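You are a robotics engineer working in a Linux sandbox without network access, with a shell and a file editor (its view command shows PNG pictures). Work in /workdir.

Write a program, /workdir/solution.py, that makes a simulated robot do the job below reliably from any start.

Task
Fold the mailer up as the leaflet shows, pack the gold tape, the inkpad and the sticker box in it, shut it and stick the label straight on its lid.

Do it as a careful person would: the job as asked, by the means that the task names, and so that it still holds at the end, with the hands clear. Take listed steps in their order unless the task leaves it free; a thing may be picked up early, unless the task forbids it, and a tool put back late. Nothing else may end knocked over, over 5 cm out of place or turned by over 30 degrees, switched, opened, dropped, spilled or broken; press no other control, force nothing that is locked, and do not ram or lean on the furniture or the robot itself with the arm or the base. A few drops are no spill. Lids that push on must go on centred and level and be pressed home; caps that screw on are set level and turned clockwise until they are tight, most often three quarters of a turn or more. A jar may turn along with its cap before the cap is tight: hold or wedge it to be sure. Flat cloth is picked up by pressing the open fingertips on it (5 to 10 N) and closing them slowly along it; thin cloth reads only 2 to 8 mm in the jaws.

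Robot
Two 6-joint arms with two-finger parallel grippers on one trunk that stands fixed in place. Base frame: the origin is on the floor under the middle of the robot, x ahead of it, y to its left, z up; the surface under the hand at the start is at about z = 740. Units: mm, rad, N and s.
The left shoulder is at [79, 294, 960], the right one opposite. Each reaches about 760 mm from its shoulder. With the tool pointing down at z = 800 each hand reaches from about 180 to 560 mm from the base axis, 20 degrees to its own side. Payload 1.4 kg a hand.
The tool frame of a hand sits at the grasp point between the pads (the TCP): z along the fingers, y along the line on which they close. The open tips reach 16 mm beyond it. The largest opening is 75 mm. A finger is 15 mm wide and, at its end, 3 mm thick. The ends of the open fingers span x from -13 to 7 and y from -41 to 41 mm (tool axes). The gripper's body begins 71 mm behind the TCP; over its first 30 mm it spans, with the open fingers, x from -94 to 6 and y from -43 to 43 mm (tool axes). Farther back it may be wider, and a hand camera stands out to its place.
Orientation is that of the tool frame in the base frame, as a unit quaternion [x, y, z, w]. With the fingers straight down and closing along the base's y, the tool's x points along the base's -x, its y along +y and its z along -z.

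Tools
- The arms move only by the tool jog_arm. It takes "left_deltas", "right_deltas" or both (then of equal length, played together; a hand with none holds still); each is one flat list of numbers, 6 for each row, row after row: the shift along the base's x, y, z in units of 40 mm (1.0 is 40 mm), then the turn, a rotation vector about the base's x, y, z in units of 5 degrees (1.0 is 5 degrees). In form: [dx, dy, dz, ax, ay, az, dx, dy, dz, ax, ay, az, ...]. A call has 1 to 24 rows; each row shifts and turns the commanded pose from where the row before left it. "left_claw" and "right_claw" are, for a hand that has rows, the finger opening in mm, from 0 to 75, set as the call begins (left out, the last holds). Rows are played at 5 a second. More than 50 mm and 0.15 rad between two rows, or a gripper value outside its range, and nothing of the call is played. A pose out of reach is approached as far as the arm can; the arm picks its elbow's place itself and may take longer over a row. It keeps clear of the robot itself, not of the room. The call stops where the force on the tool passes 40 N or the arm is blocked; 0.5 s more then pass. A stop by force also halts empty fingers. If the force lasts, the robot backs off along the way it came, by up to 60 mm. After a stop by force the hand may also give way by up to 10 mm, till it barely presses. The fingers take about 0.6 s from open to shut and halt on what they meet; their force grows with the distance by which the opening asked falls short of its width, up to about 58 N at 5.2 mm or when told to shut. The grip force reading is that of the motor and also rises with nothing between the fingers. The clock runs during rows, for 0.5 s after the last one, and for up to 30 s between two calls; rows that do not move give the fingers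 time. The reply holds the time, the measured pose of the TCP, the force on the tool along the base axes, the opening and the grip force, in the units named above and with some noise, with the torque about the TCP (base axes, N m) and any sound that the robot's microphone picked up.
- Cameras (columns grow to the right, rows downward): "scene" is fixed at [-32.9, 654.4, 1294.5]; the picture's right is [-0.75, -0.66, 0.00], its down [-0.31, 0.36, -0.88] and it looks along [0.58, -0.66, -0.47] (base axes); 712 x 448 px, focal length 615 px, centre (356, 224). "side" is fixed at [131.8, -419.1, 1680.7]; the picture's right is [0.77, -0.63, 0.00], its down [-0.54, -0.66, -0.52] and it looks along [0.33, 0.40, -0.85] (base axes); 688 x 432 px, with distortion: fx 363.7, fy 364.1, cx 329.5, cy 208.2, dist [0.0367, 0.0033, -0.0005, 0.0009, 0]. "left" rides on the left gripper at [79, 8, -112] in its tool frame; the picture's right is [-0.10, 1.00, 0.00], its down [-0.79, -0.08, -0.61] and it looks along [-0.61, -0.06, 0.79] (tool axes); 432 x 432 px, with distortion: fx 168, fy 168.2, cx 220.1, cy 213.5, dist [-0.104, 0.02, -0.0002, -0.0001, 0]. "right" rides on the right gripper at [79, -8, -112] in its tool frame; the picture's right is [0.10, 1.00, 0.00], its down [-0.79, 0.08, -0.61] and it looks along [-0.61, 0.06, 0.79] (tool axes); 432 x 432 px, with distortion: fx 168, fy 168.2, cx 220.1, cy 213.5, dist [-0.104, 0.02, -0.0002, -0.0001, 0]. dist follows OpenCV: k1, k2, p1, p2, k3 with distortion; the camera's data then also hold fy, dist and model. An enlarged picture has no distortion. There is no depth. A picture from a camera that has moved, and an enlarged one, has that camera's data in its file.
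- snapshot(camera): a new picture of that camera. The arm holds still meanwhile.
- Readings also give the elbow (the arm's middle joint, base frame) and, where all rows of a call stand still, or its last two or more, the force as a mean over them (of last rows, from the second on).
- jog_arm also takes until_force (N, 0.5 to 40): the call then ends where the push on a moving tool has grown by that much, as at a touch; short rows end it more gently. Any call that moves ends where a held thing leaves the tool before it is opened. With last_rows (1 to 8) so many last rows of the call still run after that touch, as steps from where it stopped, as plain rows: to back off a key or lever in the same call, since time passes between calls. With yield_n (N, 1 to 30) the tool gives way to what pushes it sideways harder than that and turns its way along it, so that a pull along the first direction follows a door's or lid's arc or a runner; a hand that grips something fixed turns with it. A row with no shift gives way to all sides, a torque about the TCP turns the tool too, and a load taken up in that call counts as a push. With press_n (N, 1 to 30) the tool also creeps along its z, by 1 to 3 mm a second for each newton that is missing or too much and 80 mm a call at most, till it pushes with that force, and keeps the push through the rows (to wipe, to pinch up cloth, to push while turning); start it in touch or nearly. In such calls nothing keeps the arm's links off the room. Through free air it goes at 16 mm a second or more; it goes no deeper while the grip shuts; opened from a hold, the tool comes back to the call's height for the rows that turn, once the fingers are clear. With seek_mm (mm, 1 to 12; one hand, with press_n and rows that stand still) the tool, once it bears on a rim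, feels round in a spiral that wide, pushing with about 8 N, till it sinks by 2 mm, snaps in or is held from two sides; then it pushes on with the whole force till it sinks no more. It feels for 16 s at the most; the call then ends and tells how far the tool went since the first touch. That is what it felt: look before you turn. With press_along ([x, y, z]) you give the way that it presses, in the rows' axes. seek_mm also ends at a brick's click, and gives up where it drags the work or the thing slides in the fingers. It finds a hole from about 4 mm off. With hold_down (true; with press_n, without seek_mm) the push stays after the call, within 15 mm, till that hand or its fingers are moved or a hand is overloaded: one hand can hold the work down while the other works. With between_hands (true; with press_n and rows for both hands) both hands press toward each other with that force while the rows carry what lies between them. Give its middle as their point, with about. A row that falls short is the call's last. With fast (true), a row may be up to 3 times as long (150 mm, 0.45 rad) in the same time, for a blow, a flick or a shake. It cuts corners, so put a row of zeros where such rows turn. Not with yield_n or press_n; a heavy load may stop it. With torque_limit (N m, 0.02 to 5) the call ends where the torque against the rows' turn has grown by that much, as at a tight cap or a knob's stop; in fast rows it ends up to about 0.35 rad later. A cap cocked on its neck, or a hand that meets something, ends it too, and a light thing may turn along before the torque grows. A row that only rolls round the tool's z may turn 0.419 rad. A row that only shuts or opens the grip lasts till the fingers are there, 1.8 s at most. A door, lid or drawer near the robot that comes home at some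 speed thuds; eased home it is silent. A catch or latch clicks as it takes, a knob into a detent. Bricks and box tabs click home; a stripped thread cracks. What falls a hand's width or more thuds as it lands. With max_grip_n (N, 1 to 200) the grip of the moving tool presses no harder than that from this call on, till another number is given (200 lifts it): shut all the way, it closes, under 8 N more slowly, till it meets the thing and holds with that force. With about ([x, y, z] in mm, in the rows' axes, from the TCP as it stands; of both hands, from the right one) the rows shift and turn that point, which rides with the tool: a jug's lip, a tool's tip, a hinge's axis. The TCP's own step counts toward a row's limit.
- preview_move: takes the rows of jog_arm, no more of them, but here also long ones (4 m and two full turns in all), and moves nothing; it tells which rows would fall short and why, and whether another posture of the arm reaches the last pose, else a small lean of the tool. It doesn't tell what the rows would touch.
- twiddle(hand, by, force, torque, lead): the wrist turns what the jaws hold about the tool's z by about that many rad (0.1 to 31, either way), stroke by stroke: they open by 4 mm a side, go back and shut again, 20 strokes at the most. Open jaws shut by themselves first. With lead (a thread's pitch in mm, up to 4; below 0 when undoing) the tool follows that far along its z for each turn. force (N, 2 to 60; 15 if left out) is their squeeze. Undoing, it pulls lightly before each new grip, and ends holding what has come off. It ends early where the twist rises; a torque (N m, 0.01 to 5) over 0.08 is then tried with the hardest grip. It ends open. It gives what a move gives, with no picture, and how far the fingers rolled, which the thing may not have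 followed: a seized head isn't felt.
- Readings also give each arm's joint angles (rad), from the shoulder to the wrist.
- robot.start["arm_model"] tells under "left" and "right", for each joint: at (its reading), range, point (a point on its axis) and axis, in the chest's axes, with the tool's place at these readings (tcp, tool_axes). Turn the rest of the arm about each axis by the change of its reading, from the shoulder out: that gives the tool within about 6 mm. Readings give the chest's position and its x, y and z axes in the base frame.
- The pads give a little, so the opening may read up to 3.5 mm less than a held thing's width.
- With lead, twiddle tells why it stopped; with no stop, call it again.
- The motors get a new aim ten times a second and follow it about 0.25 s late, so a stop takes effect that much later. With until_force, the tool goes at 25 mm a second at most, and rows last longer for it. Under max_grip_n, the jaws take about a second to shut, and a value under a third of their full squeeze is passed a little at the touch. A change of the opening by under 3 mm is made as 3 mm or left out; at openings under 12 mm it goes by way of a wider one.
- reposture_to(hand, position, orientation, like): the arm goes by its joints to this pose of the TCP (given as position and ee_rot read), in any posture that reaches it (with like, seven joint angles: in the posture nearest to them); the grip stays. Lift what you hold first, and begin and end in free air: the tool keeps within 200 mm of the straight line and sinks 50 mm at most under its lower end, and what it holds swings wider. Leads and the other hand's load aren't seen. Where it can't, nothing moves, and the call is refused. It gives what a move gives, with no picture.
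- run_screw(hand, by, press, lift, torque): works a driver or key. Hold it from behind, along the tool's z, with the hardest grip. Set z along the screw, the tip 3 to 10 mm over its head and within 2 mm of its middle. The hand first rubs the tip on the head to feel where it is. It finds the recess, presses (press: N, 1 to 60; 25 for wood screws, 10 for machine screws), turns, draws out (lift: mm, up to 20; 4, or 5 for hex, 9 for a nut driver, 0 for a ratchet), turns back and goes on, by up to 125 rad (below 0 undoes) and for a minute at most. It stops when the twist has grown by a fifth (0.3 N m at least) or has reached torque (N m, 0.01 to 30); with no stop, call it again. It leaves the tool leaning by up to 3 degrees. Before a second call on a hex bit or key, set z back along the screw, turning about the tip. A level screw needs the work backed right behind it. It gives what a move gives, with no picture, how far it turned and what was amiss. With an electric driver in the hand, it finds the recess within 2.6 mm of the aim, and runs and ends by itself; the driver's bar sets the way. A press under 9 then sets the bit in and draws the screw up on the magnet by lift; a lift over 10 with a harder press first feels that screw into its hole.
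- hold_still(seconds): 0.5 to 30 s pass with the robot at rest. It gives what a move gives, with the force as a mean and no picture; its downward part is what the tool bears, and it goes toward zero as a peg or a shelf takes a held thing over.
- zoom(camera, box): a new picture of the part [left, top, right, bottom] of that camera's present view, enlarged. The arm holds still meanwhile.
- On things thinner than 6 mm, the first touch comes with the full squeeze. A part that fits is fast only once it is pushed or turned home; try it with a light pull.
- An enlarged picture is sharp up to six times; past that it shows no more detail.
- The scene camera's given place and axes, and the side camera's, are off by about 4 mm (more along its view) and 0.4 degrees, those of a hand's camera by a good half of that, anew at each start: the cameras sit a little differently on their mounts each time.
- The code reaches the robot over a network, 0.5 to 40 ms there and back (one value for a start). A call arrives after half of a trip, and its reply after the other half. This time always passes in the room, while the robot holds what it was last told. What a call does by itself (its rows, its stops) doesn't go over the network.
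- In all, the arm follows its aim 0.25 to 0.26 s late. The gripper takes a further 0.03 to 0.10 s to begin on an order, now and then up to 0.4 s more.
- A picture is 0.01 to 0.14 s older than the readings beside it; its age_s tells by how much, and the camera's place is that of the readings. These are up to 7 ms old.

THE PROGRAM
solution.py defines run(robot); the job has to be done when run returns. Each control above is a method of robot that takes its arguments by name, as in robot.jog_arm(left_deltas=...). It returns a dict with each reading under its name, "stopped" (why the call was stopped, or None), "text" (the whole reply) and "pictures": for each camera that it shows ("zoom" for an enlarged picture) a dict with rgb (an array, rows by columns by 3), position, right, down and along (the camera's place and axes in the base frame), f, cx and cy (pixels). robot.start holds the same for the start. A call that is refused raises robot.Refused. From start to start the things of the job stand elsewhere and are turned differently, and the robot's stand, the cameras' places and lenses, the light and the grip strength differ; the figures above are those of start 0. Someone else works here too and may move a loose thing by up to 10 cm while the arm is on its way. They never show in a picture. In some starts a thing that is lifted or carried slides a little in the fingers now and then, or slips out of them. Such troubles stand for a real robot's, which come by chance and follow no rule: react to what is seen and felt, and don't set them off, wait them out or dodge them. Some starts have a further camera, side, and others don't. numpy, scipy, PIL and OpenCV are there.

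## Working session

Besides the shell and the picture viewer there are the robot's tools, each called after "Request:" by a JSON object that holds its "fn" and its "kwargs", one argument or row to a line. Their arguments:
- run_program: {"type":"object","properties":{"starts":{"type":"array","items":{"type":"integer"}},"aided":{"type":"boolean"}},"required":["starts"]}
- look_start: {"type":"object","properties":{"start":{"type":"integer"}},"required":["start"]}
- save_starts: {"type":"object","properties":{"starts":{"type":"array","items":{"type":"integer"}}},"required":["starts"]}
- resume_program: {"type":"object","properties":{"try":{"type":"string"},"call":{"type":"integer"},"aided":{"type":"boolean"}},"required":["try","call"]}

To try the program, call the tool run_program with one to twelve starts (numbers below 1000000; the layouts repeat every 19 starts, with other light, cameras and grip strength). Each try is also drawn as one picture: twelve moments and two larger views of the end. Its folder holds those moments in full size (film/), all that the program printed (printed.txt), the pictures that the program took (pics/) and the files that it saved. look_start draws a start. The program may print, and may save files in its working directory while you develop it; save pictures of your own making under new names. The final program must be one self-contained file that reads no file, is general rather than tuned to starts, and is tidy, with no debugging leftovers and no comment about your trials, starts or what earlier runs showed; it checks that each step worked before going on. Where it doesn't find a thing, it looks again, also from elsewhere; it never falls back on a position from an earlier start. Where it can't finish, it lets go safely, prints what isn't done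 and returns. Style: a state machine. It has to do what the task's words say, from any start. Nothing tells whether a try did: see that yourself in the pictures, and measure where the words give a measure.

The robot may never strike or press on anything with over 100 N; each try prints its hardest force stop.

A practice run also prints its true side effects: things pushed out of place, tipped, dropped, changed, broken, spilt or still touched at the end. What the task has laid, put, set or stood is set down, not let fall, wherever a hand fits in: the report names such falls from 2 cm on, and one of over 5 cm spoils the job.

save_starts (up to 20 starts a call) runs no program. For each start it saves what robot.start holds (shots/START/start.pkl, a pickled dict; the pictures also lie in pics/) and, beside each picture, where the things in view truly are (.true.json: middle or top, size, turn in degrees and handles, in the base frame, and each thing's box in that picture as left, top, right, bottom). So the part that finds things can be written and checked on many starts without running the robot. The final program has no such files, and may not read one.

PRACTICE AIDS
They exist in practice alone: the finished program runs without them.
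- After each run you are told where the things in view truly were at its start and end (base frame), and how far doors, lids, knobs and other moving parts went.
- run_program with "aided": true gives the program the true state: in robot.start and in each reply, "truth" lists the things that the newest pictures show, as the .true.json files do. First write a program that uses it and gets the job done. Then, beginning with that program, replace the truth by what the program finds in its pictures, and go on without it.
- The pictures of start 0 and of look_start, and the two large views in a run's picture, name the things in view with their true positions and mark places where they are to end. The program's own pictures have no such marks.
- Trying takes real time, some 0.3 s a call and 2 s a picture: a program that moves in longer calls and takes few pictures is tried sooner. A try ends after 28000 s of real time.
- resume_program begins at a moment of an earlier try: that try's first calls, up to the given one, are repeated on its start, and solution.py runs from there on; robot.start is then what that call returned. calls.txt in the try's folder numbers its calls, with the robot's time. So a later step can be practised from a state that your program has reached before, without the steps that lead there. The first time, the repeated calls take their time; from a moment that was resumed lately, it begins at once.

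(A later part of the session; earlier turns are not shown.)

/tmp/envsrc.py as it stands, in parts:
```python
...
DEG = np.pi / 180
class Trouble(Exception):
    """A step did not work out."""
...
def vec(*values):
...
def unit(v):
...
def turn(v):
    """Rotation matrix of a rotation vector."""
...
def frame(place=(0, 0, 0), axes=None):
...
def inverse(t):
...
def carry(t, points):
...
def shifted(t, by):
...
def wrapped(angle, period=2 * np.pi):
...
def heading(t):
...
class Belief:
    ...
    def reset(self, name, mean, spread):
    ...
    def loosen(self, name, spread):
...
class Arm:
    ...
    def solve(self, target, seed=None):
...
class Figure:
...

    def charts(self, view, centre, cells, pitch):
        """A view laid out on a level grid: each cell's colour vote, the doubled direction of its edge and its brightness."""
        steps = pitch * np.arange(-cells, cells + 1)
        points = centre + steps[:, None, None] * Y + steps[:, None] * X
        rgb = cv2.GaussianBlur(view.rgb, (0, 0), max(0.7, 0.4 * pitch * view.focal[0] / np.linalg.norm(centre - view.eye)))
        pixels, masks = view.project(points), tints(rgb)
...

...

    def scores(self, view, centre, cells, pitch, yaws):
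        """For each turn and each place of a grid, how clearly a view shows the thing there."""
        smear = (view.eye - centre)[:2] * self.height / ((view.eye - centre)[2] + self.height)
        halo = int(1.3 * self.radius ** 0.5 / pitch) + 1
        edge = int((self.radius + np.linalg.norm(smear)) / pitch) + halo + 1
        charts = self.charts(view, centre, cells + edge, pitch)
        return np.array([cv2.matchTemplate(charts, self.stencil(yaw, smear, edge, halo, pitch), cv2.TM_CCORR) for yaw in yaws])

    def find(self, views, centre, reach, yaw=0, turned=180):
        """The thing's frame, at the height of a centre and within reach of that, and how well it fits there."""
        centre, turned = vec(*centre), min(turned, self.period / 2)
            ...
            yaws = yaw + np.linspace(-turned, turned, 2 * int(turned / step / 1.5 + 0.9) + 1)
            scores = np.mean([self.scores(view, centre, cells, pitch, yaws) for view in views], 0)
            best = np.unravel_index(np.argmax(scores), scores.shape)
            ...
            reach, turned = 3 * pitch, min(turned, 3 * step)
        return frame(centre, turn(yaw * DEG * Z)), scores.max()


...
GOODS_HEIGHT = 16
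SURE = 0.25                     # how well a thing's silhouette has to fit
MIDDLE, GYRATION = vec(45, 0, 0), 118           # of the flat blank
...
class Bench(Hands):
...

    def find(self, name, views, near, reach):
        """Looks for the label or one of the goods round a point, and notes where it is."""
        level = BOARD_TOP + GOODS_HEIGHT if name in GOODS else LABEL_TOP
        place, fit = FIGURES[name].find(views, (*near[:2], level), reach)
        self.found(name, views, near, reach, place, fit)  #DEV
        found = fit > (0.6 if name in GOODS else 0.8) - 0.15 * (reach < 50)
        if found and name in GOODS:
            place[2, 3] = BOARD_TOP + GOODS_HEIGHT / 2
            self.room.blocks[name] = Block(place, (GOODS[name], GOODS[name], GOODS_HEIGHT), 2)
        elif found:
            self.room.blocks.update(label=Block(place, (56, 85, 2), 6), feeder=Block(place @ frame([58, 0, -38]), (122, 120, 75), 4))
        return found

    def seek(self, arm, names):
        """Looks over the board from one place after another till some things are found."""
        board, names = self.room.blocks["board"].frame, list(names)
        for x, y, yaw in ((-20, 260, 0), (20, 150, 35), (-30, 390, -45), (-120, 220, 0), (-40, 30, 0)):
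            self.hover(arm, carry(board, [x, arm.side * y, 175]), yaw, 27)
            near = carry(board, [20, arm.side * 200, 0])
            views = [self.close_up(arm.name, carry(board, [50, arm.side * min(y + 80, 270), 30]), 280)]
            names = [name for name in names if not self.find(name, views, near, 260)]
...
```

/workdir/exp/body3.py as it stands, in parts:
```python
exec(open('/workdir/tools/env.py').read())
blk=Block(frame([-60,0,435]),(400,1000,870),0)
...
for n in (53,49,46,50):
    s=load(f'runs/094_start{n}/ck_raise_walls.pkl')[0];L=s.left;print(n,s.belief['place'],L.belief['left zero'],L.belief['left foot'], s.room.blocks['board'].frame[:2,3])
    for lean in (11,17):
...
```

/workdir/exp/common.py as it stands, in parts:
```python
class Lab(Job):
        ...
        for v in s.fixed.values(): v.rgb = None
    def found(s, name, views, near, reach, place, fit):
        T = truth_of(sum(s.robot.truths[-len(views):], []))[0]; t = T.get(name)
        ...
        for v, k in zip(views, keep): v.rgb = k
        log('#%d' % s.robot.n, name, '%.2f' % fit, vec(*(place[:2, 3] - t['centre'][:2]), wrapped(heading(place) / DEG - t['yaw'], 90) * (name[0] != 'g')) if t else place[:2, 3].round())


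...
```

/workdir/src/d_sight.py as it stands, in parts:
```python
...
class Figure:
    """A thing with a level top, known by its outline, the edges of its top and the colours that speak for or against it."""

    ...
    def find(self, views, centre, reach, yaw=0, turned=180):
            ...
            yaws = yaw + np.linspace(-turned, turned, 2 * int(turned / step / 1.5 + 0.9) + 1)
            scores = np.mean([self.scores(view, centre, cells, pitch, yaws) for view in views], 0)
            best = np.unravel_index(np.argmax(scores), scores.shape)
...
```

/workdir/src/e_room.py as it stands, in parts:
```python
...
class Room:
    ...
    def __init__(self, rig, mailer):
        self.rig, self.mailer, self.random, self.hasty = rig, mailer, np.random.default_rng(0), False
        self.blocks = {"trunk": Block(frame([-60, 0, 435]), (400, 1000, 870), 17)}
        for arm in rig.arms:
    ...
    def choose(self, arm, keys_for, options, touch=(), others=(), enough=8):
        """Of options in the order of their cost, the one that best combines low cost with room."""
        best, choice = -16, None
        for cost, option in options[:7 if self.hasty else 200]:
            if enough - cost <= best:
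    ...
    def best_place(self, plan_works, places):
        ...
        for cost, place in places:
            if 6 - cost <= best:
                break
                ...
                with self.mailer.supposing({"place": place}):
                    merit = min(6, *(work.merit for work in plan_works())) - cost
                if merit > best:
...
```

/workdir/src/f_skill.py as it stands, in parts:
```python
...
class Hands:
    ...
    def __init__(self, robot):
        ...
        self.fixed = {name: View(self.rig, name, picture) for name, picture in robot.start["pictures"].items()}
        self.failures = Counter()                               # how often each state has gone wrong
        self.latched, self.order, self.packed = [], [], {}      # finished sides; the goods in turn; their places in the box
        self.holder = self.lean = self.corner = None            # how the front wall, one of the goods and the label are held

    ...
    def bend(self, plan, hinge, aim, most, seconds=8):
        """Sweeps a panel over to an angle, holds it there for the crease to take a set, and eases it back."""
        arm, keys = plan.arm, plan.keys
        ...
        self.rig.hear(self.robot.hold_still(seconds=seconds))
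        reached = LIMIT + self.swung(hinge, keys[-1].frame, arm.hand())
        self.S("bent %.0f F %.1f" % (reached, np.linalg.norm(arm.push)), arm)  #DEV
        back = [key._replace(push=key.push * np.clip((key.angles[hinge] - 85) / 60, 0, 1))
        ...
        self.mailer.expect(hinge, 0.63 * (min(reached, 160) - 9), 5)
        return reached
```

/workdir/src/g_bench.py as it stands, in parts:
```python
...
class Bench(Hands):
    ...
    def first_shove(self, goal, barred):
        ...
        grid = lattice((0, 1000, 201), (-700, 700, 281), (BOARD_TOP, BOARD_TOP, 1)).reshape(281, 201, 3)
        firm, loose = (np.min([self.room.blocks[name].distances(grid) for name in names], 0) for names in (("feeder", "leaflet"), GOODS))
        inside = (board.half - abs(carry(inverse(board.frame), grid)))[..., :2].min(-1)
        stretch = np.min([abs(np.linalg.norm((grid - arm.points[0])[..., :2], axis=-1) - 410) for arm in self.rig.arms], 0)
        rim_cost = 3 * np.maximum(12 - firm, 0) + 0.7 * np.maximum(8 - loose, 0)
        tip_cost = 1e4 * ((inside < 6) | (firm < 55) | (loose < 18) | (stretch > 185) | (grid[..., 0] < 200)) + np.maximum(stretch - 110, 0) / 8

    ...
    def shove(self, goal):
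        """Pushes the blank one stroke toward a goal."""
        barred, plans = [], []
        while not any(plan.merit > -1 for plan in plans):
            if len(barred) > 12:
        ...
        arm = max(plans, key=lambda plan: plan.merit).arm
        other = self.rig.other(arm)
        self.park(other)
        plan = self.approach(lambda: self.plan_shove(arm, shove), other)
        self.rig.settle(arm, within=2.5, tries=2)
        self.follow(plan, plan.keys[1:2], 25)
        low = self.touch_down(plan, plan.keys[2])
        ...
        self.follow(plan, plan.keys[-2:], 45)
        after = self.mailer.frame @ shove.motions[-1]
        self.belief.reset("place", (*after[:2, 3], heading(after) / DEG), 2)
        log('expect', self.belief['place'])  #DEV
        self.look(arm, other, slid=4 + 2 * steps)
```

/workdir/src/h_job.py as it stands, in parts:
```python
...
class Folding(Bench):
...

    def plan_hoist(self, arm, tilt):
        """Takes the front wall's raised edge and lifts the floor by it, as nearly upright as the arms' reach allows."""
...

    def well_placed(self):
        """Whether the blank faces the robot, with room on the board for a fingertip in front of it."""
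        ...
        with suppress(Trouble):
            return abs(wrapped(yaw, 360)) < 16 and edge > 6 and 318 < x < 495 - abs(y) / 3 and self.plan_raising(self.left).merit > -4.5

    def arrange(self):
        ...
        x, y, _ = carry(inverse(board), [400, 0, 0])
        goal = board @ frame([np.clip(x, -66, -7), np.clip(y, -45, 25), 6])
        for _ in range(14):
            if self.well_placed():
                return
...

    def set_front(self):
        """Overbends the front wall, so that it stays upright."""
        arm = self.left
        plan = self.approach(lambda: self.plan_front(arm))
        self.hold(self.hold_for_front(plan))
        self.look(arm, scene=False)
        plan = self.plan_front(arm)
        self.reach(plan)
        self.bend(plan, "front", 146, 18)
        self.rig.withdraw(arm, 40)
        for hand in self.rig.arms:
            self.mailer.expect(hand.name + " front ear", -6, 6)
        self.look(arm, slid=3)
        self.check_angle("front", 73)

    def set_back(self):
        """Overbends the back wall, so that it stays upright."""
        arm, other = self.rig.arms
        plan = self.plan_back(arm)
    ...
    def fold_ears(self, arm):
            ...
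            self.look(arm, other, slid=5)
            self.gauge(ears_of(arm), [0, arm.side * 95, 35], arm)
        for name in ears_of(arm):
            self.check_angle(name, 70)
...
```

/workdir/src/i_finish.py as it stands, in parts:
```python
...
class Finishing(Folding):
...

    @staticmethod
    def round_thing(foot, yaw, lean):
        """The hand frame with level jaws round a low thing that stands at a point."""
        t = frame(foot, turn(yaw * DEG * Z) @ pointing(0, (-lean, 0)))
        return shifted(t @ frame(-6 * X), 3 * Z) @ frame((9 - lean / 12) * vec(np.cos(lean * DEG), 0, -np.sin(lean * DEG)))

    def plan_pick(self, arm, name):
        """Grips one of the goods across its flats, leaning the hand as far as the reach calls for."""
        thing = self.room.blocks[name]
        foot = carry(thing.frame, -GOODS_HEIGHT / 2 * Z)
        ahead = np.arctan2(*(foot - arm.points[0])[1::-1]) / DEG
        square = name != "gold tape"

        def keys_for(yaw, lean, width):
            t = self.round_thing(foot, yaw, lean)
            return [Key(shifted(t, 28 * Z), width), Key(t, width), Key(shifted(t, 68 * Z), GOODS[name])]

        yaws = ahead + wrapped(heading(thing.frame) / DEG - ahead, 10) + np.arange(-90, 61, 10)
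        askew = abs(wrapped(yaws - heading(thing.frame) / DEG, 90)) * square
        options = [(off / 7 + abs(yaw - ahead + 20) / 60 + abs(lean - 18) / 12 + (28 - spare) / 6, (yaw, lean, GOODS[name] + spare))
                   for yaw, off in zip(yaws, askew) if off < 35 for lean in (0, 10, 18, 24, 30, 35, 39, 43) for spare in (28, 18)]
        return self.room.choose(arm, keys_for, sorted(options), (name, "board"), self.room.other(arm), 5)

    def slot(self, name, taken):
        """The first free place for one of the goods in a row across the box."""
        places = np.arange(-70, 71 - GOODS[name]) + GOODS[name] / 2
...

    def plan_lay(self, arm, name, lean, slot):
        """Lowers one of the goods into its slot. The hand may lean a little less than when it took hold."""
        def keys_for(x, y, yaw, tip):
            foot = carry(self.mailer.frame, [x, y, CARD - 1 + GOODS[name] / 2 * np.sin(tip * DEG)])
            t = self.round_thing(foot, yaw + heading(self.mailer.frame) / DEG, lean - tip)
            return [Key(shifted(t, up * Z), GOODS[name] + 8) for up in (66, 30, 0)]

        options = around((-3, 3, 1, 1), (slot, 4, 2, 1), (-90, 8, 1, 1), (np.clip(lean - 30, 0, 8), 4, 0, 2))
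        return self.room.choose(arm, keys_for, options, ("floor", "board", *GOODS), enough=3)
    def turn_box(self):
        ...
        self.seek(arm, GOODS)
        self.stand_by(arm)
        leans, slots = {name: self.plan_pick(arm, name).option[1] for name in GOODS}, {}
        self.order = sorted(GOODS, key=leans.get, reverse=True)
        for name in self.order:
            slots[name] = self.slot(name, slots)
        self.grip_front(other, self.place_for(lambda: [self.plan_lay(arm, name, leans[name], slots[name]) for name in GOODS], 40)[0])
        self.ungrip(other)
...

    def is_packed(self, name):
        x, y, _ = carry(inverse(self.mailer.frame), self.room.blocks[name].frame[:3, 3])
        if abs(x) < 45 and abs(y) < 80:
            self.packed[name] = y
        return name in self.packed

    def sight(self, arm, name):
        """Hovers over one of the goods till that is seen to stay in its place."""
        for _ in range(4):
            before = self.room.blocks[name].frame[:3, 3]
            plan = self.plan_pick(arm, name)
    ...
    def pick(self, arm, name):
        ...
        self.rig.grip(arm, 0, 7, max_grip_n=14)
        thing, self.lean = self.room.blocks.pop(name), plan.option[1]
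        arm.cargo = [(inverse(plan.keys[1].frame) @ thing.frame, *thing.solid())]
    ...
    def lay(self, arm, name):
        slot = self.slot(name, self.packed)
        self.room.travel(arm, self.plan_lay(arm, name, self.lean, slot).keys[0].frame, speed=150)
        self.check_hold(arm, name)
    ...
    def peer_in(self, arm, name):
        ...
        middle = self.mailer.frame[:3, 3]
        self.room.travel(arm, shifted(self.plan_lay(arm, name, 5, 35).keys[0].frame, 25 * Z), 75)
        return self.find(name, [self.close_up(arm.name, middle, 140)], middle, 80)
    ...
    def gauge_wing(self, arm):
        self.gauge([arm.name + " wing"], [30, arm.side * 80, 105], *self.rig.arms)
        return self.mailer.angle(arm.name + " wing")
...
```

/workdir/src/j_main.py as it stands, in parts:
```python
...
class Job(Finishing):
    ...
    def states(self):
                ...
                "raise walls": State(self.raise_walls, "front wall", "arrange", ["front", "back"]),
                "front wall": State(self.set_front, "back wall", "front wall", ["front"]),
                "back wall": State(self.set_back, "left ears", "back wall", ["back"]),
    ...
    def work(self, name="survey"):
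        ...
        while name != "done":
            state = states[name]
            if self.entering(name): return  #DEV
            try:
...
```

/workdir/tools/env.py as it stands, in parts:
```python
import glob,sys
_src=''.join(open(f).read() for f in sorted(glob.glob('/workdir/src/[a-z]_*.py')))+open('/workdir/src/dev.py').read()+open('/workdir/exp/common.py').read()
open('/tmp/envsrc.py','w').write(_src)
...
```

```bash
cd /workdir; mkdir -p bak && cp -r src bak/src_094; cat > /tmp/p.py <<'E'
exec(open('/workdir/tools/ed.py').read())
# --- finder on a tipped plane
sub('d','''    def charts(self, view, centre, cells, pitch):
        """A view laid out on a level grid: each''','''    def charts(self, view, centre, cells, pitch, ground):
        """A view laid out on a grid: each''')
sub('d','''        points = centre + steps[:, None, None] * Y + steps[:, None] * X
''','''        points, centre = carry(ground, centre + steps[:, None, None] * Y + steps[:, None] * X), carry(ground, centre)
''')
sub('d','''    def scores(self, view, centre, cells, pitch, yaws):''','''    def scores(self, view, centre, cells, pitch, yaws, ground):''')
sub('d','''        smear = (view.eye - centre)[:2] * self.height / ((view.eye - centre)[2] + self.height)
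''','''        eye = carry(inverse(ground), view.eye) - centre
        smear = eye[:2] * self.height / max(eye[2] + self.height, 0.2 * np.linalg.norm(eye))
''')
sub('d','self.charts(view, centre, cells + edge, pitch)','self.charts(view, centre, cells + edge, pitch, ground)')
sub('d','''    def find(self, views, centre, reach, yaw=0, turned=180):
        """The thing's frame, at the height of a centre and within reach of that, and how well it fits there."""''','''    def find(self, views, centre, reach, yaw=0, turned=180, ground=np.eye(4)):
        """The thing's frame and how well it fits, sought level with a centre that is given in the frame of some ground."""''')
sub('d','self.scores(view, centre, cells, pitch, yaws) for','self.scores(view, centre, cells, pitch, yaws, ground) for')
sub('d','return frame(centre, turn(yaw * DEG * Z)), scores.max()','return ground @ frame(centre, turn(yaw * DEG * Z)), scores.max()')
put('g','find','''    def find(self, name, views, near, reach):
        """Looks for the label or one of the goods round a point, and notes where it is."""
        edge = self.room.blocks["board"].frame @ frame([185, 0, 6])
        height = GOODS_HEIGHT if name in GOODS else LABEL_TOP - BOARD_TOP
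        place, fit = None, (0.6 if name in GOODS else 0.8) - 0.15 * (reach < 50)
        tried = []  #DEV
        for ground, first, last in GROUNDS[:3 if name in GOODS else 1]:
            x, y, _ = carry(inverse(edge @ ground), near)
            if first - reach < x < last + reach:
                top, merit = FIGURES[name].find(views, (x, y, height), reach, ground=edge @ ground)
                tried.append((top, merit, (inverse(edge @ ground) @ top)[0, 3]))  #DEV
                if merit > fit and first < (inverse(edge @ ground) @ top)[0, 3] < last:
                    place, fit = top, merit
        self.found(name, views, near, reach, place, fit, tried)  #DEV
        if place is not None and name in GOODS:
            self.room.blocks[name] = Block(place @ frame(-GOODS_HEIGHT / 2 * Z), (GOODS[name], GOODS[name], GOODS_HEIGHT), 2)
        elif place is not None:
            self.room.blocks.update(label=Block(place, (56, 85, 2), 6), feeder=Block(place @ frame([58, 0, -38]), (122, 120, 75), 4))
        return place is not None
''')
sub('g','''SURE = 0.25 ''','''# Seen from the board's far edge a thing lies on the board, tipped over that edge, or on the table; each between some distances.
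GROUNDS = [(frame(), -400, 5), (frame(axes=turn(28 * DEG * Y)), -6, 16), (frame(-12 * Z), 16, 110)]
SURE = 0.25 ''')
sub('exp/common.py','def found(s, name, views, near, reach, place, fit):','def found(s, name, views, near, reach, place, fit, tried=()):')
sub('exp/common.py','''        log('#%d' % s.robot.n, name, '%.2f' % fit, vec(*(place[:2, 3] - t['centre'][:2]), wrapped(heading(place) / DEG - t['yaw'], 90) * (name[0] != 'g')) if t else place[:2, 3].round())''','''        log('#%d' % s.robot.n, name, *['%.2f@%.0f' % x[1:] for x in tried], 'none' if place is None else vec(*(carry(place, -8 * Z * (name in GOODS)) - t['centre']), wrapped(heading(place) / DEG - t['yaw'], 90) * (name[0] != 'g')) if t else place[:2, 3].round())''')
E
python3 /tmp/p.py; cat > exp/goods2.py <<'E'
exec(open('/workdir/tools/env.py').read())
import os
for f in sys.argv[1:]:
    name,views,near,reach,t=load(f)
    if not t: continue
    s=load(os.path.dirname(f)+'/ck_arrange.pkl')[0]
    X_=carry(inverse(s.room.blocks['board'].frame),t['centre'])[0]-185
    if X_<-25: continue
    for v in views: v.rgb=v.rgb.astype('f4')
    def found(name,views,near,reach,place,fit,tried):
        log(f[5:8],f[14:],reach,'X %.0f tilt %.0f'%(X_,t['tilt']),*['%.2f@%.0f' % x[1:] for x in tried],'none' if place is None else vec(*(carry(place,-8*Z)-t['centre']),wrapped(heading(place)/DEG-t['yaw'],90)*(name[0]!='g')).round())
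    s.found=found;s.find(name,views,near,reach)
E
time python3 exp/goods2.py runs/094_start43/f*s.pkl runs/094_start47/f4[78]*g.pkl runs/094_start51/f{22,24,369,371,373,375,377}g.pkl runs/094_start{38,40,48,49,55,42}/f*[gis].pkl runs/092_start{4,1}/f{22,3??}[gis].pkl
```

```text
094 43/f22s.pkl 260 X 2 tilt 24 0.67@-6 0.86@-46 0.69@20 [18,-6,-11,-4]
094 43/f363s.pkl 260 X 7 tilt 20 0.67@-6 0.87@-40 0.67@21 [-13,3,2,9]
094 43/f379s.pkl 45 X 7 tilt 20 0.88@-6 0.68@-11 0.81@15 [-13,4,2,9]
094 47/f474g.pkl 260 X 4 tilt 21 0.39@-34 0.31@-317 0.42@-21 none
094 47/f476g.pkl 260 X 4 tilt 21 0.26@-290 0.20@-266 0.31@-284 none
094 47/f478g.pkl 260 X 4 tilt 21 0.45@-11 0.47@-37 0.45@7 none
094 47/f480g.pkl 260 X 4 tilt 21 0.36@-36 0.29@-368 0.39@-20 none
094 47/f482g.pkl 260 X 4 tilt 21 0.28@-25 0.20@-405 0.26@-8 none
094 51/f22g.pkl 260 X 4 tilt 33 0.53@-9 0.39@-30 0.56@7 none
094 51/f24g.pkl 260 X 4 tilt 33 0.60@-8 0.42@-30 0.61@7 none
094 51/f369g.pkl 260 X 6 tilt 29 0.55@-11 0.45@-43 0.56@4 none
094 51/f371g.pkl 260 X 6 tilt 29 0.57@-8 0.38@-35 0.54@6 none
094 51/f373g.pkl 260 X 6 tilt 29 0.49@-9 0.46@-25 0.48@6 none
094 51/f375g.pkl 260 X 6 tilt 29 0.52@-15 0.21@-415 0.53@5 none
094 51/f377g.pkl 260 X 6 tilt 29 0.40@-149 0.32@-35 0.42@-140 none
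094 49/f22i.pkl 260 X -5 tilt 0 0.80@-7 0.55@-89 0.78@10 [-2,2,0,-1]
094 55/f22s.pkl 260 X -19 tilt 0 1.04@-21 0.52@-104 1.07@-5 [-2,-1,0,1]
094 55/f622s.pkl 260 X -19 tilt 0 1.08@-21 0.61@-96 1.09@-5 [-2,-4,0,1]
094 55/f638s.pkl 45 X -19 tilt 0 1.22@-22 0.49@-49 0.93@-6 [-3,-3,0,1]
094 42/f22g.pkl 260 X -3 tilt 0 0.98@-4 0.40@-62 0.97@13 [-1,1,0,0]Traceback (most recent call last):
  File "/workdir/exp/goods2.py", line 6, in <module>
    s=load(os.path.dirname(f)+'/ck_arrange.pkl')[0]
      ~~~~^^^^^^^^^^^^^^^^^^^^^^^^^^^^^^^^^^^^^^
  File "<string>", line 5, in load
FileNotFoundError: [Errno 2] No such file or directory: 'runs/092_start4/ck_arrange.pkl'

real	0m28.727s
user	0m37.516s
sys	0m0.559s
```

```bash
cd /workdir; cat > /tmp/a.py <<'E'
exec(open('/workdir/tools/env.py').read())
import os
ims=[]
for f in sys.argv[1:]:
    name,views,near,reach,t=load(f);s=load(os.path.dirname(f)+'/ck_arrange.pkl')[0];v=views[0];print(t['centre'],t['foot_top_z'],t['tilt'],t['yaw'],v.eye.round())
    u=v.project(vec(*t['centre']));h=int(v.focal[0]*50/np.linalg.norm(vec(*t['centre'])-v.eye))
    im=cv2.resize(cv2.getRectSubPix(np.ascontiguousarray(v.rgb[:,:,::-1]),(2*h,2*h),tuple(map(float,u))),(300,300),interpolation=cv2.INTER_CUBIC)
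    B=s.room.blocks['board'].frame;y=carry(inverse(B),t['centre'])[1]
    for p in [t['centre']]+[carry(B,[185,y+d,6]) for d in (-40,-30,30,40)]:cv2.circle(im,tuple(((v.project(vec(*p))-u)*150/h+150).astype(int).tolist()),2,(0,0,255),-1)
    ims.append(im)
tile(ims,4)
E
python3 /tmp/a.py runs/094_start43/f{22,363,379}s.pkl runs/094_start47/f47[48]g.pkl runs/094_start51/f{22,371,375}g.pkl
```

```text
[715.0, 229.0, 759.0] [740.0, 779.0] 24 -28.0 [375. 347. 995.]
[720.0, 229.0, 758.0] [740.0, 775.0] 20 -24.0 [377. 342. 998.]
[720.0, 229.0, 758.0] [740.0, 775.0] 20 -24.0 [567. 274. 870.]
[545.0, 206.0, 755.0] [738.0, 771.0] 21 17.0 [ 206.  279. 1002.]
[545.0, 206.0, 755.0] [738.0, 771.0] 21 17.0 [ 224.  465. 1015.]
[732.0, 160.0, 758.0] [739.0, 776.0] 33 5.0 [389. 317. 998.]
[734.0, 159.0, 757.0] [739.0, 774.0] 29 5.0 [ 423.  143. 1003.]
[734.0, 159.0, 757.0] [739.0, 774.0] 29 5.0 [297. 257. 998.]
```

View /tmp/m.png

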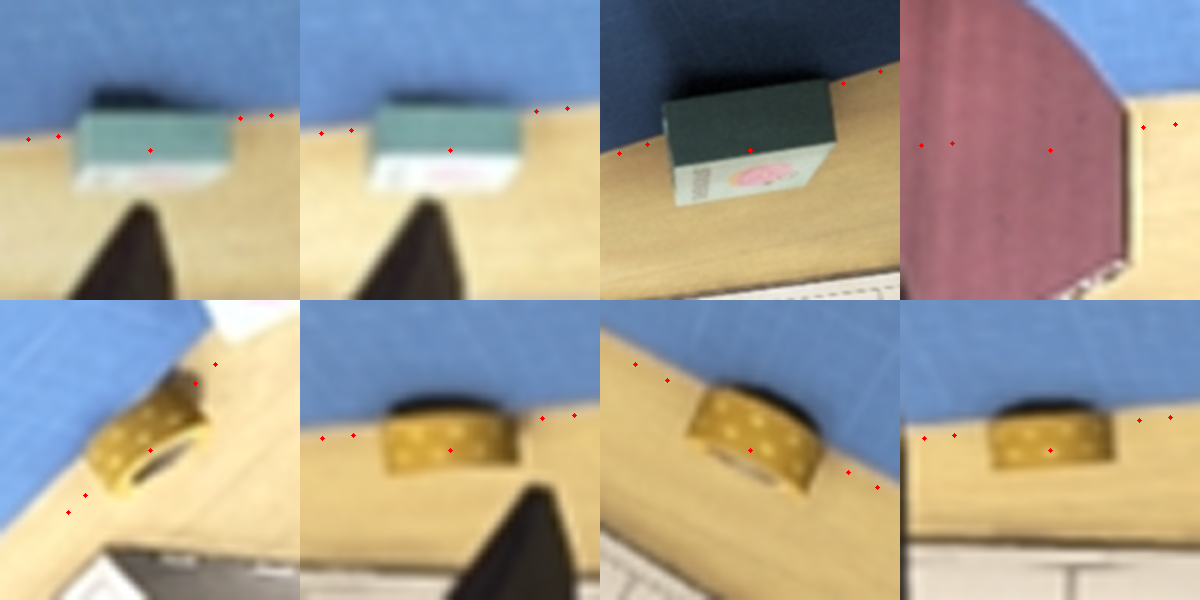

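```bash
cd /workdir; cp bak/src_094/d_sight.py src/; cat > /tmp/p.py <<'E'
exec(open('/workdir/tools/ed.py').read())
put('d','stencil','''    def stencil(self, cast, cells, halo, pitch):
        """What the charts hold round the thing. The rows of cast tell how its three axes appear in them."""
        size = 2 * cells + 1

        def filled(outlines, height=0):
            mask = np.zeros((4 * size, 4 * size), np.uint8)
            for outline in outlines:
                corners = 4 * (np.vstack([outline @ cast[:2], outline @ cast[:2] - height * cast[2]]) / pitch + cells) + 1.5
                cv2.fillConvexPoly(mask, cv2.convexHull((8 * corners).round().astype(np.int32)), 255, shift=3)
            return cv2.resize(mask, (size, size), interpolation=cv2.INTER_AREA).astype(np.float32)

        def contrast(part, whole):
            return part / max(part.sum(), 1) - (whole - part) / (whole - part).sum()

        body, lines = filled(self.outlines, self.height), np.zeros((size, size), complex)
        surround = cv2.dilate(body, cv2.getStructuringElement(cv2.MORPH_ELLIPSE, (2 * halo + 1,) * 2))
        for loop in self.edges:
            corners = loop @ cast[:2] / pitch + cells
            for a, b in zip(corners, np.roll(corners, -1, 0)):
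                columns, rows = np.linspace(a, b, int(5 * np.linalg.norm(b - a)) + 1, False).round().astype(int).T
                np.add.at(lines, (rows, columns), -complex(*unit(b - a)) ** 2)
        lines = lines / max(abs(lines).sum(), 1)
        ring = contrast(filled(self.edges[:1]) - filled(self.edges[1:]), body) if self.edges[1:] else 0 * body
        return np.dstack([contrast(body, surround), lines.real, lines.imag, 0.7 * ring]).astype(np.float32) / 2
''')
put('d','scores','''    def scores(self, view, centre, cells, pitch, turns):
        """For each turn and each place of a grid, how clearly a view shows the thing there."""
        slant = (centre - view.eye)[:2] / ((view.eye - centre)[2] + self.height)
        casts = [axes.T @ np.vstack([np.eye(2), slant]) for axes in turns]
        halo = int(1.3 * self.radius ** 0.5 / pitch) + 1
        edge = int((self.radius * np.linalg.norm(casts[0][:2], 2) + self.height * np.linalg.norm(casts[0][2])) / pitch) + halo + 1
        charts = self.charts(view, centre, cells + edge, pitch)
        return np.array([cv2.matchTemplate(charts, self.stencil(cast, edge, halo, pitch), cv2.TM_CCORR) for cast in casts])
''')
sub('d','''    def find(self, views, centre, reach, yaw=0, turned=180):
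        """The thing's frame,''','''    def find(self, views, centre, reach, yaw=0, turned=180, tilt=np.eye(3)):
        """The frame of the thing's top,''')
sub('d','''            scores = np.mean([self.scores(view, centre, cells, pitch, yaws) for view in views], 0)''','''            turns = [tilt @ turn(yaw * DEG * Z) for yaw in yaws]
            scores = np.mean([self.scores(view, centre, cells, pitch, turns) for view in views], 0)''')
sub('d','return frame(centre, turn(yaw * DEG * Z)), scores.max()','return frame(centre, tilt @ turn(yaw * DEG * Z)), scores.max()')
sub('d','"""A thing with a level top,','"""A thing with a flat top,')
put('g','find','''    def find(self, name, views, near, reach):
        """Looks for the label or one of the goods round a point, and notes where it is."""
        board = self.room.blocks["board"].frame
        place, fit = None, (0.6 if name in GOODS else 0.8) - 0.15 * (reach < 50)
        tried = []  #DEV
        for level, tipped, first, last in RESTS if name in GOODS else [(LABEL_TOP, 0, -300, 300)]:
            if first - reach < carry(inverse(board), near)[0] < last + reach:
                top, merit = FIGURES[name].find(views, (*near[:2], level), reach, tilt=turn(tipped * DEG * board[:3, 1]))
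                tried.append((top, merit, (inverse(board) @ top)[0, 3] - 185))  #DEV
                if merit > fit and first < (inverse(board) @ top)[0, 3] < last:
                    place, fit = top, merit
        self.found(name, views, near, reach, place, fit, tried)  #DEV
        if place is not None and name in GOODS:
            self.room.blocks[name] = Block(place @ frame(-GOODS_HEIGHT / 2 * Z), (GOODS[name], GOODS[name], GOODS_HEIGHT), 2)
        elif place is not None:
            self.room.blocks.update(label=Block(place, (56, 85, 2), 6), feeder=Block(place @ frame([58, 0, -38]), (122, 120, 75), 4))
        return place is not None
''')
import re
t=open('/workdir/src/g_bench.py').read()
t=re.sub(r'# Seen from.*\nGROUNDS.*\n','''# Goods lie on the board, tipped over its far edge or on the table beyond: the top's height, its tilt, and its range in the board's x.
RESTS = [(BOARD_TOP + 16, 0, -220, 191), (BOARD_TOP + 12.5, 26, 184, 212), (BOARD_TOP + 4, 0, 203, 300)]
''',t);open('/workdir/src/g_bench.py','w').write(t)
E
python3 /tmp/p.py; time python3 exp/goods2.py runs/094_start43/f*s.pkl runs/094_start47/f4[78]*g.pkl runs/094_start51/f{22,24,369,371,373,375,377}g.pkl runs/094_start{38,40,48,49,55,42}/f*[gis].pkl
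```

```text
094 43/f22s.pkl 260 X 2 tilt 24 0.67@-5 0.77@1 0.69@21 [-5,2,-2,4]
094 43/f363s.pkl 260 X 7 tilt 20 0.67@-6 0.71@-0 0.67@22 [-11,2,-1,8]
094 43/f379s.pkl 45 X 7 tilt 20 0.88@-6 0.94@8 0.81@11 [-3,-1,-1,3]
094 47/f474g.pkl 260 X 4 tilt 21 0.39@-34 0.45@-37 0.42@-21 none
094 47/f476g.pkl 260 X 4 tilt 21 0.16@-166 0.33@-293 0.31@-284 none
094 47/f478g.pkl 260 X 4 tilt 21 0.45@-11 0.69@-1 0.45@7 [-8,6,2,-0]
094 47/f480g.pkl 260 X 4 tilt 21 0.36@-36 0.48@-290 0.39@-21 none
094 47/f482g.pkl 260 X 4 tilt 21 0.28@-25 0.33@-30 0.26@-8 none
094 51/f22g.pkl 260 X 4 tilt 33 0.53@-8 0.56@3 0.56@7 none
094 51/f24g.pkl 260 X 4 tilt 33 0.60@-7 0.53@2 0.60@7 [-11,-0,2,-0]
094 51/f369g.pkl 260 X 6 tilt 29 0.55@-12 0.57@1 0.56@4 none
094 51/f371g.pkl 260 X 6 tilt 29 0.57@-8 0.54@2 0.54@6 none
094 51/f373g.pkl 260 X 6 tilt 29 0.48@-9 0.62@3 0.48@6 [-6,-0,0,-0]
094 51/f375g.pkl 260 X 6 tilt 29 0.52@-15 0.73@4 0.53@6 [-5,2,0,-0]
094 51/f377g.pkl 260 X 6 tilt 29 0.39@-149 0.62@-2 0.42@-139 none
094 49/f22i.pkl 260 X -5 tilt 0 0.80@-7 0.56@-10 0.78@10 [-2,2,0,-0]
094 55/f22s.pkl 260 X -19 tilt 0 1.04@-22 0.61@-23 1.06@-5 [-2,-1,0,0]
094 55/f622s.pkl 260 X -19 tilt 0 1.08@-21 0.61@-24 1.10@-5 [-1,-4,0,-0]
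094 55/f638s.pkl 45 X -19 tilt 0 1.22@-22 0.69@-25 0.93@-8 [-2,-3,0,1]
094 42/f22g.pkl 260 X -3 tilt 0 0.98@-4 0.63@-12 0.96@13 [-0,1,0,0]
real	0m22.917s
user	0m22.318s
sys	0m0.783s
```

```bash
cd /workdir; cat > /tmp/p.py <<'E'
exec(open('/workdir/tools/ed.py').read())
sub('g','''                tried.append((top''','''                merit += 0.12 * bool(tipped)                    # it then shows less of itself
                tried.append((top''')
# --- room
sub('e','(400, 1000, 870), 17)','(400, 1000, 870), 28)')
sub('e','''        self.rig, self.mailer, self.random, self.hasty = rig, mailer, np.random.default_rng(0), False
''','''        self.rig, self.mailer, self.random = rig, mailer, np.random.default_rng(0)
        self.hasty, self.wary = False, 0                        # only few options are tried; more room is sought
''')
sub('e','''        best, choice = -16, None
''','''        best, choice, enough = -16, None, enough + self.wary
''')
sub('e','''            if 6 - cost <= best:''','''            if 6 + self.wary - cost <= best:''')
sub('e','''merit = min(6, *(''','''merit = min(6 + self.wary, *(''')
sub('j','''            state = states[name]
''','''            state, self.room.wary = states[name], 4 * self.failures[name]
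''')
# --- arranging
sub('g','''        firm, loose = (np.min([self.room.blocks[name].distances(grid) for name in names], 0) for names in (("feeder", "leaflet"), GOODS))
''','''        charts = {name: self.room.blocks[name].distances(grid) for name in ("feeder", "leaflet", *GOODS)}
        firm, loose = np.minimum(charts["feeder"], charts["leaflet"]), np.min([charts[name] for name in GOODS], 0)
''')
sub('g','''        rim_cost = 3 * np.maximum(12 - firm, 0) + 0.7 * np.maximum(8 - loose, 0)
''','''        rim_cost = 0
        for name, chart in charts.items():
            block = self.room.blocks[name]
            may_slide = name in GOODS and carry(inverse(board.frame), block.frame[:3, 3])[0] < 135
            berth = min(8 if may_slide else 14, block.distances(carry(goal, rim)).min() - 3)
            rim_cost = rim_cost + (0.7 if may_slide else 3) * np.maximum(berth - chart, 0)
''')
sub('g','''        barred, plans = [], []
''','''        barred, plans = list(self.fruitless), []
''')
sub('g','''        other = self.rig.other(arm)
        self.park(other)
        plan = self.approach(lambda: self.plan_shove(arm, shove), other)
''','''        other = self.rig.other(arm)
        self.fruitless.append(number)
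        self.park(other)
        plan = self.approach(lambda: self.plan_shove(arm, shove), other)
''')
sub('g','''        after = self.mailer.frame @ shove.motions[-1]
''','''        before, after = self.mailer.frame, self.mailer.frame @ shove.motions[-1]
''')
sub('g','''        self.look(arm, other, slid=4 + 2 * steps)
''','''        self.look(arm, other, slid=4 + 2 * steps)
        if np.linalg.norm(carry(self.mailer.frame, shove.spot) - carry(before, shove.spot)) > 6:
            self.fruitless.clear()
''')
sub('f','''        self.failures = Counter()                               # how often each state has gone wrong
''','''        self.failures, self.fruitless = Counter(), []           # how often each state has gone wrong; shoves that did nothing
''')
sub('f','self.holder = self.lean = self.corner = None  ','self.holder = self.grasp = self.corner = None ')
sub('h','''and 318 < x < 495''','''and 345 < x < 495''')
sub('h','''        goal = board @ frame([np.clip(x, -66, -7), np.clip(y, -45, 25), 6])
        for _ in range(14):
            if self.well_placed():''','''        goal = board @ frame([np.clip(x, -66, max(-7, x - 43)), np.clip(y, -45, 25), 6])
        for _ in range(14):
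            if self.is_creased() or self.well_placed():''')
sub('h','''    def well_placed(self):''','''    def is_creased(self):
        return self.mailer.angle("back") > 24

    def well_placed(self):''')
put('h','plan_hoist','''    def plan_hoist(self, arm, tilt, steps=7):
        """Takes the front wall's raised edge and lifts the floor by it, as nearly upright as the arms' reach allows."""
        top, slope = np.interp(self.belief["place"][0], (425, 470), (82, 62)), tilt + self.mailer.angle("front")

        def keys_for(y, out, angle):
            aside = max(0, 51 * np.sin((angle - slope) * DEG) - 31) * arm.side
            t = self.front_key(arm, y, out, angle - tilt, tilt).frame
            keys = [Key(t @ frame([0, -aside, 10 - back]), 75, angles={"floor": tilt}) for back in (40, 0)]
            for share, up in zip(np.linspace(0, 1, steps), np.linspace(3, top, steps)):
                push = 4 * (share > 0) * vec(np.sin(up * DEG), 0, np.cos(up * DEG))
                keys.append(self.front_key(arm, y, out, angle + share * (top + 13 - angle) - up, up, push, 0))
            return keys

        return self.room.choose(arm, keys_for, around((45, 12, 1, 2), (25, 6, 2, 2), (62, 5, 1, 3)), ("front",))
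''')
put('h','raise_walls','''    def seize(self, plan):
        """Closes the jaws on the edge of the front wall."""
        self.reach(plan)
        self.rig.settle(plan.arm, within=2.5, tries=2)
        self.follow(plan, plan.keys[1:2], 60)
        self.follow(plan, plan.keys[2:3], 15, 2)
        self.check_grip(plan.arm)
        return plan

    def hoist(self, arm, other):
        """With the other hand holding the back wall down, lifts the floor so that the crease between them takes a set."""
        self.approach(lambda: self.plan_flick(arm))
        self.hold(self.approach(lambda: self.plan_raising(arm), arm))
        self.look(arm, scene=False)
        self.flick(arm)
        self.mailer.expect("floor", 13, 6)
        self.mailer.expect("back", 0, 0.5)
        self.look(arm, scene=False)
        plan = self.seize(self.plan_hoist(arm, self.mailer.angle("floor")))
        log('hoist', plan.option)  #DEV
        self.follow(plan, plan.keys[3:], 70, 1)
        self.robot.hold_still(seconds=5)
        self.follow(plan, [key._replace(push=0 * Z) for key in plan.keys[:1:-1] if key.angles["floor"] > 32], 90)
        self.mailer.expect("floor", 40, 6)
        self.stand_by(other)
        self.follow(plan, self.crank(plan, (45, 30), (68, 12)), 70)
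        self.mailer.expect("back", 0.65 * (plan.keys[-1].angles["floor"] - 9), 8)
        return plan

    def crank(self, plan, *angles):
        """Keys for a hand that holds the front wall, each given by the angles of that and of the floor."""
        return [self.front_key(plan.arm, *plan.option[:2], front, floor, vec(-1, 0, -3) * (floor <= 0), 0) for front, floor in angles]

    def raise_walls(self):
        """Gets hold of the front wall and works the creases of that and of the back wall loose."""
        arm, other = self.rig.arms
        self.stand_by(other)
        if self.is_creased():
            self.gauge_front(arm, other)
            plan = self.seize(self.plan_hoist(arm, 0, 1))
        else:
            plan = self.hoist(arm, other)
        self.follow(plan, self.crank(plan, (85, 0), (100, -1)), 25, 1)
        self.mailer.expect("floor", 0, 1)
        self.mailer.expect("front", 95, 4)
        self.belief.loosen("lid", 3)
        self.look(other, arm, slid=10)
        self.check_grip(arm)
        with self.mailer.supposing({"front": 70}):
            place = self.place_for(lambda: [self.hold_for_front(self.plan_front(arm)), self.hold_for_back(self.plan_back(arm))])[0]
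        self.belief.reset("place", place, 2)
        self.follow(plan, self.crank(plan, (100, -1), (112, -1)), 50)
        self.robot.hold_still(seconds=4)
        self.rig.move(arm, self.crank(plan, (70, 0))[0].frame, speed=60, push=0 * Z)
        self.ungrip(arm, 50, 70)
        self.mailer.expect("front", 65, 8)
        self.stand_by(arm)
        self.look(arm, other, slid=8)

    def gauge_front(self, *arms):
        return self.gauge(["front"], [-65, 0, 35], arms, 110)
''')
put('h','set_front','''    def set_front(self):
        """Overbends the front wall, so that it stays upright."""
        arm, other = self.rig.arms
        self.gauge_front(arm, other)
        plan = self.approach(lambda: self.plan_front(arm))
        self.hold(self.hold_for_front(plan))
        self.look(arm, scene=False)
        plan = self.plan_front(arm)
        self.reach(plan)
        force = self.bend(plan, "front", 146, 18)
        self.rig.withdraw(arm, 40)
        for hand in self.rig.arms:
            self.mailer.expect(hand.name + " front ear", -12, 8)
        self.look(arm, slid=3)
        if not self.gauge_front(arm) and force < 4:
            raise Trouble("the finger has missed the front wall")
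        self.check_angle("front", 73)
''')
sub('f','''and eases it back."""''','''and eases it back. Gives the force used."""''')
sub('f','''        reached = LIMIT + self.swung(hinge, keys[-1].frame, arm.hand())
''','''        reached, force = LIMIT + self.swung(hinge, keys[-1].frame, arm.hand()), np.linalg.norm(arm.push)
''')
sub('f','''        return reached''','''        return force''')
put('h','gauge','''    def gauge(self, names, point, arms, radius=75):
        """Measures the angles of some panels in enlarged pictures of a point of the mailer. Tells whether all were seen."""
        views, seen = [self.close_up(arm.name, carry(self.mailer.frame, point), radius) for arm in arms], True
        self.before(views)  #DEV
        for name in names:
            angle, merit = self.mailer.gauge(views, name, -44 if "ear" in name else 0, 124)
            if merit > 0.06:
                self.mailer.expect(name, angle, 3)
            else:
                seen = False
            log('#%d gauge' % self.robot.n, name, angle, '%.2f' % merit, 'true', truth_of(sum(self.robot.truths[-4:], []))[1].get(name))  #DEV
        return seen
''')
sub('h','''        self.stand_by(arm)
        self.holder = self.grip_front(''','''        self.stand_by(arm)
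        self.look(arm, scene=False)
        self.gauge(ears_of(arm), [0, arm.side * 100, 35], [arm], 100)
        self.holder = self.grip_front(''')
sub('h','''            self.gauge(ears_of(arm), [0, arm.side * 95, 35], arm)
''','''            if not self.gauge(ears_of(arm), [0, arm.side * 95, 35], [arm]):
                raise Trouble("an ear is not where it should be")
''')
sub('i','''[30, arm.side * 80, 105], *self.rig.arms)''','''[30, arm.side * 80, 105], self.rig.arms)''')
# --- packing
put('i','round_thing','''    @staticmethod
    def round_thing(foot, yaw, lean, short):
        """The hand frame with level jaws round a low thing that stands at a point, a little short of its middle."""
        t = frame(foot, turn(yaw * DEG * Z) @ pointing(0, (-lean, 0)))
        return shifted(t @ frame(-6 * X), 3 * Z) @ frame((9 - lean / 12 + short) * vec(np.cos(lean * DEG), 0, -np.sin(lean * DEG)))
''')
put('i','plan_pick','''    def plan_pick(self, arm, name):
        """Grips one of the goods across its flats, leaning the hand as far as the reach calls for."""
        thing = self.room.blocks[name].frame
        foot = thing[:3, 3] - (GOODS_HEIGHT / 2 - 6 * np.linalg.norm(thing[:2, 2])) * Z
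        ahead = np.arctan2(*(foot - arm.points[0])[1::-1]) / DEG

        def keys_for(yaw, lean, short, width):
            t = self.round_thing(foot, yaw, lean, short)
            return [Key(shifted(t, 28 * Z), width), Key(t, width), Key(shifted(t, 68 * Z), GOODS[name])]

        yaws = ahead + wrapped(heading(thing) / DEG - ahead, 10) + np.arange(-90, 61, 10)
        askew = abs(wrapped(yaws - heading(thing) / DEG, 90)) * (name != "gold tape")
        stances = [(lean, 0) for lean in (0, 10, 18, 24, 30, 35, 39, 43)] + [(43, 4), (43, 8)]
        options = [(off / 7 + abs(yaw - ahead + 20) / 60 + abs(lean - 18) / 12 + short / 2 + (28 - spare) / 6,
                    (yaw, lean, short, GOODS[name] + spare))
                   for yaw, off in zip(yaws, askew) if off < 35 for lean, short in stances
                   if arm.solve(self.round_thing(foot, yaw, lean, short)) is not None for spare in (28, 18)]
        return self.room.choose(arm, keys_for, sorted(options), (name, "board", "table", "floor"), self.room.other(arm), 5)
''')
sub('i','def plan_lay(self, arm, name, lean, slot):','def plan_lay(self, arm, name, slot, lean, short):')
sub('i','heading(self.mailer.frame) / DEG, lean - tip)','heading(self.mailer.frame) / DEG, lean - tip, short)')
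sub('i','(slot, 4, 2, 1)','(slot, 4, 2 if slot > -40 else 0, 1)')
sub('i','''        leans, slots = {name: self.plan_pick(arm, name).option[1] for name in GOODS}, {}
        self.order = sorted(GOODS, key=leans.get, reverse=True)''','''        grasps, slots = {name: self.plan_pick(arm, name).option[1:3] for name in GOODS}, {}
        self.order = sorted(GOODS, key=grasps.get, reverse=True)''')
sub('i','self.plan_lay(arm, name, leans[name], slots[name])','self.plan_lay(arm, name, slots[name], *grasps[name])')
put('i','is_packed','''    def is_packed(self, name):
        """Whether one of the goods lies in the box, and clear of where the wings and the flap come down if it can be helped."""
        thing = self.room.blocks[name]
        local = inverse(self.mailer.frame) @ thing.frame
        outline = FIGURES[name].outlines[0] @ local[:2, :2].T + local[:2, 3]
        log('lies', local[:2, 3], abs(outline).max(0))  #DEV
        if (abs(outline) < vec(44, 76) + self.room.wary).all():
            self.packed[name] = local[1, 3]
        return name in self.packed
''')
sub('i','thing, self.lean = self.room.blocks.pop(name), plan.option[1]','thing, self.grasp = self.room.blocks.pop(name), plan.option[1:3]')
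t=open('/workdir/src/i_finish.py').read().replace('self.plan_lay(arm, name, self.lean, slot)','self.plan_lay(arm, name, slot, *self.grasp)').replace('self.plan_lay(arm, name, 5, 35)','self.plan_lay(arm, name, 35, 5, 0)');open('/workdir/src/i_finish.py','w').write(t)
E
python3 /tmp/p.py; grep -n -B2 "def round_thing" src/i_finish.py; cat tools/dry.py | head -70
```

```text
10-
11-    @staticmethod
12:    def round_thing(foot, yaw, lean, short):
#!/usr/bin/env python3
"""kinematic dry run of solution.py: dry.py LAYOUT [x y]  (uses the checkpoint built in, if any)"""
import sys,pickle,glob,json,os,time,numpy as np
G={'__name__':'sol'};exec(compile(open('/workdir/solution.py').read(),'solution.py','exec'),G)
s=int(sys.argv[1])%19;st=pickle.load(open(f'/workdir/shots/{s}/start.pkl','rb'))
T={}
for f in glob.glob(f'/workdir/shots/{s}/pics/*.true.json'):
    d=json.load(open(f))
    for t in (d if isinstance(d,list) else d['things']): T[t['name']]=t
if len(sys.argv)>2: T['mailer']['centre'][:2]=map(float,sys.argv[2:4]);T['mailer']['yaw']=-90
st['truth']=[t for n,t in T.items() if not n.startswith('mailer ')]
class Fake:
    start=st;Refused=RuntimeError
    def snapshot(s,camera,box=None): return {'pictures':{camera:st['pictures'][camera]}}
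    zoom=snapshot
    def reposture_to(s,**k): return {"text":"time"}
    def hold_still(s,seconds): tm[0]+=seconds; return {"text":"time"}
tm=[0]
def send(self,orders,claws=None,stops=0,**o0):
    self.clicks+=1;tm[0]+=max(map(len,orders.values()))*.2+.5
    for a,r in orders.items():
        S=G['Shape'];o=self.other(a);O=[S(o,o.sent,o.claw),S(o,o.aim,o.claw)]
        d=np.array([[min(x.distance(y.skin),y.distance(x.skin)) for y in O] for x in [S(a,q,a.claw) for q in r[::2]]])
        if d.min()<int(os.environ.get('NEAR',7)): print('    near other',a.name,d.min(0).round(),'row',d.min(1).argmin()*2,'of',len(r))
        a.sent=r[-1];a.q=a.aim.copy();a.force=np.zeros(3)
        if claws and a in claws:a.claw=claws[a];a.width=max(a.claw,2) if o0.get('max_grip_n')!=14 and not a.cargo else 40
G['Rig'].hear=lambda s,r:r;G['Rig'].send=send;G['Mailer'].match=lambda *a,**k:1;G['dump']=lambda *a:0
G['Mailer'].merits=np.zeros(3);G['Mailer'].gauge=lambda s,v,h,a,b:(88,1);G['Mailer'].track=lambda *a,**k:1
fr=lambda t:G['frame'](t['centre'],G['turn'](G['Z']*(t['yaw']+90)*G['DEG']))
if 'blue project board' not in T: b=fr(T['label'])@G['frame']([-30,290,-81]);T['blue project board']=dict(centre=b[:3,3],yaw=T['label']['yaw'])
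def find(s,views,c,*a):
    n=[k for k,v in G['FIGURES'].items() if v is s][0];f=fr(T[{'board':'blue project board','blank':'mailer'}.get(n,n)]);f[2,3]=c[2]
    if a[0]==30: f[:3,3]=c
    return f,1
G['Figure'].find=find
for n in('report','before','W','S','mark','L','found'): setattr(G['Lab'],n,lambda *a,**k:{})
G['View'].find_fingers=lambda s:True;G['DRY']=int(os.environ.get('V',1));G['Lab'].mark=lambda s,n:print(n,end='; ');G['Lab'].check_angle=lambda *a:0
os.chdir('/tmp');t0=time.time()
G['run'](Fake());print('dry done',round(tm[0]),'s; cpu',round(time.time()-t0))
```

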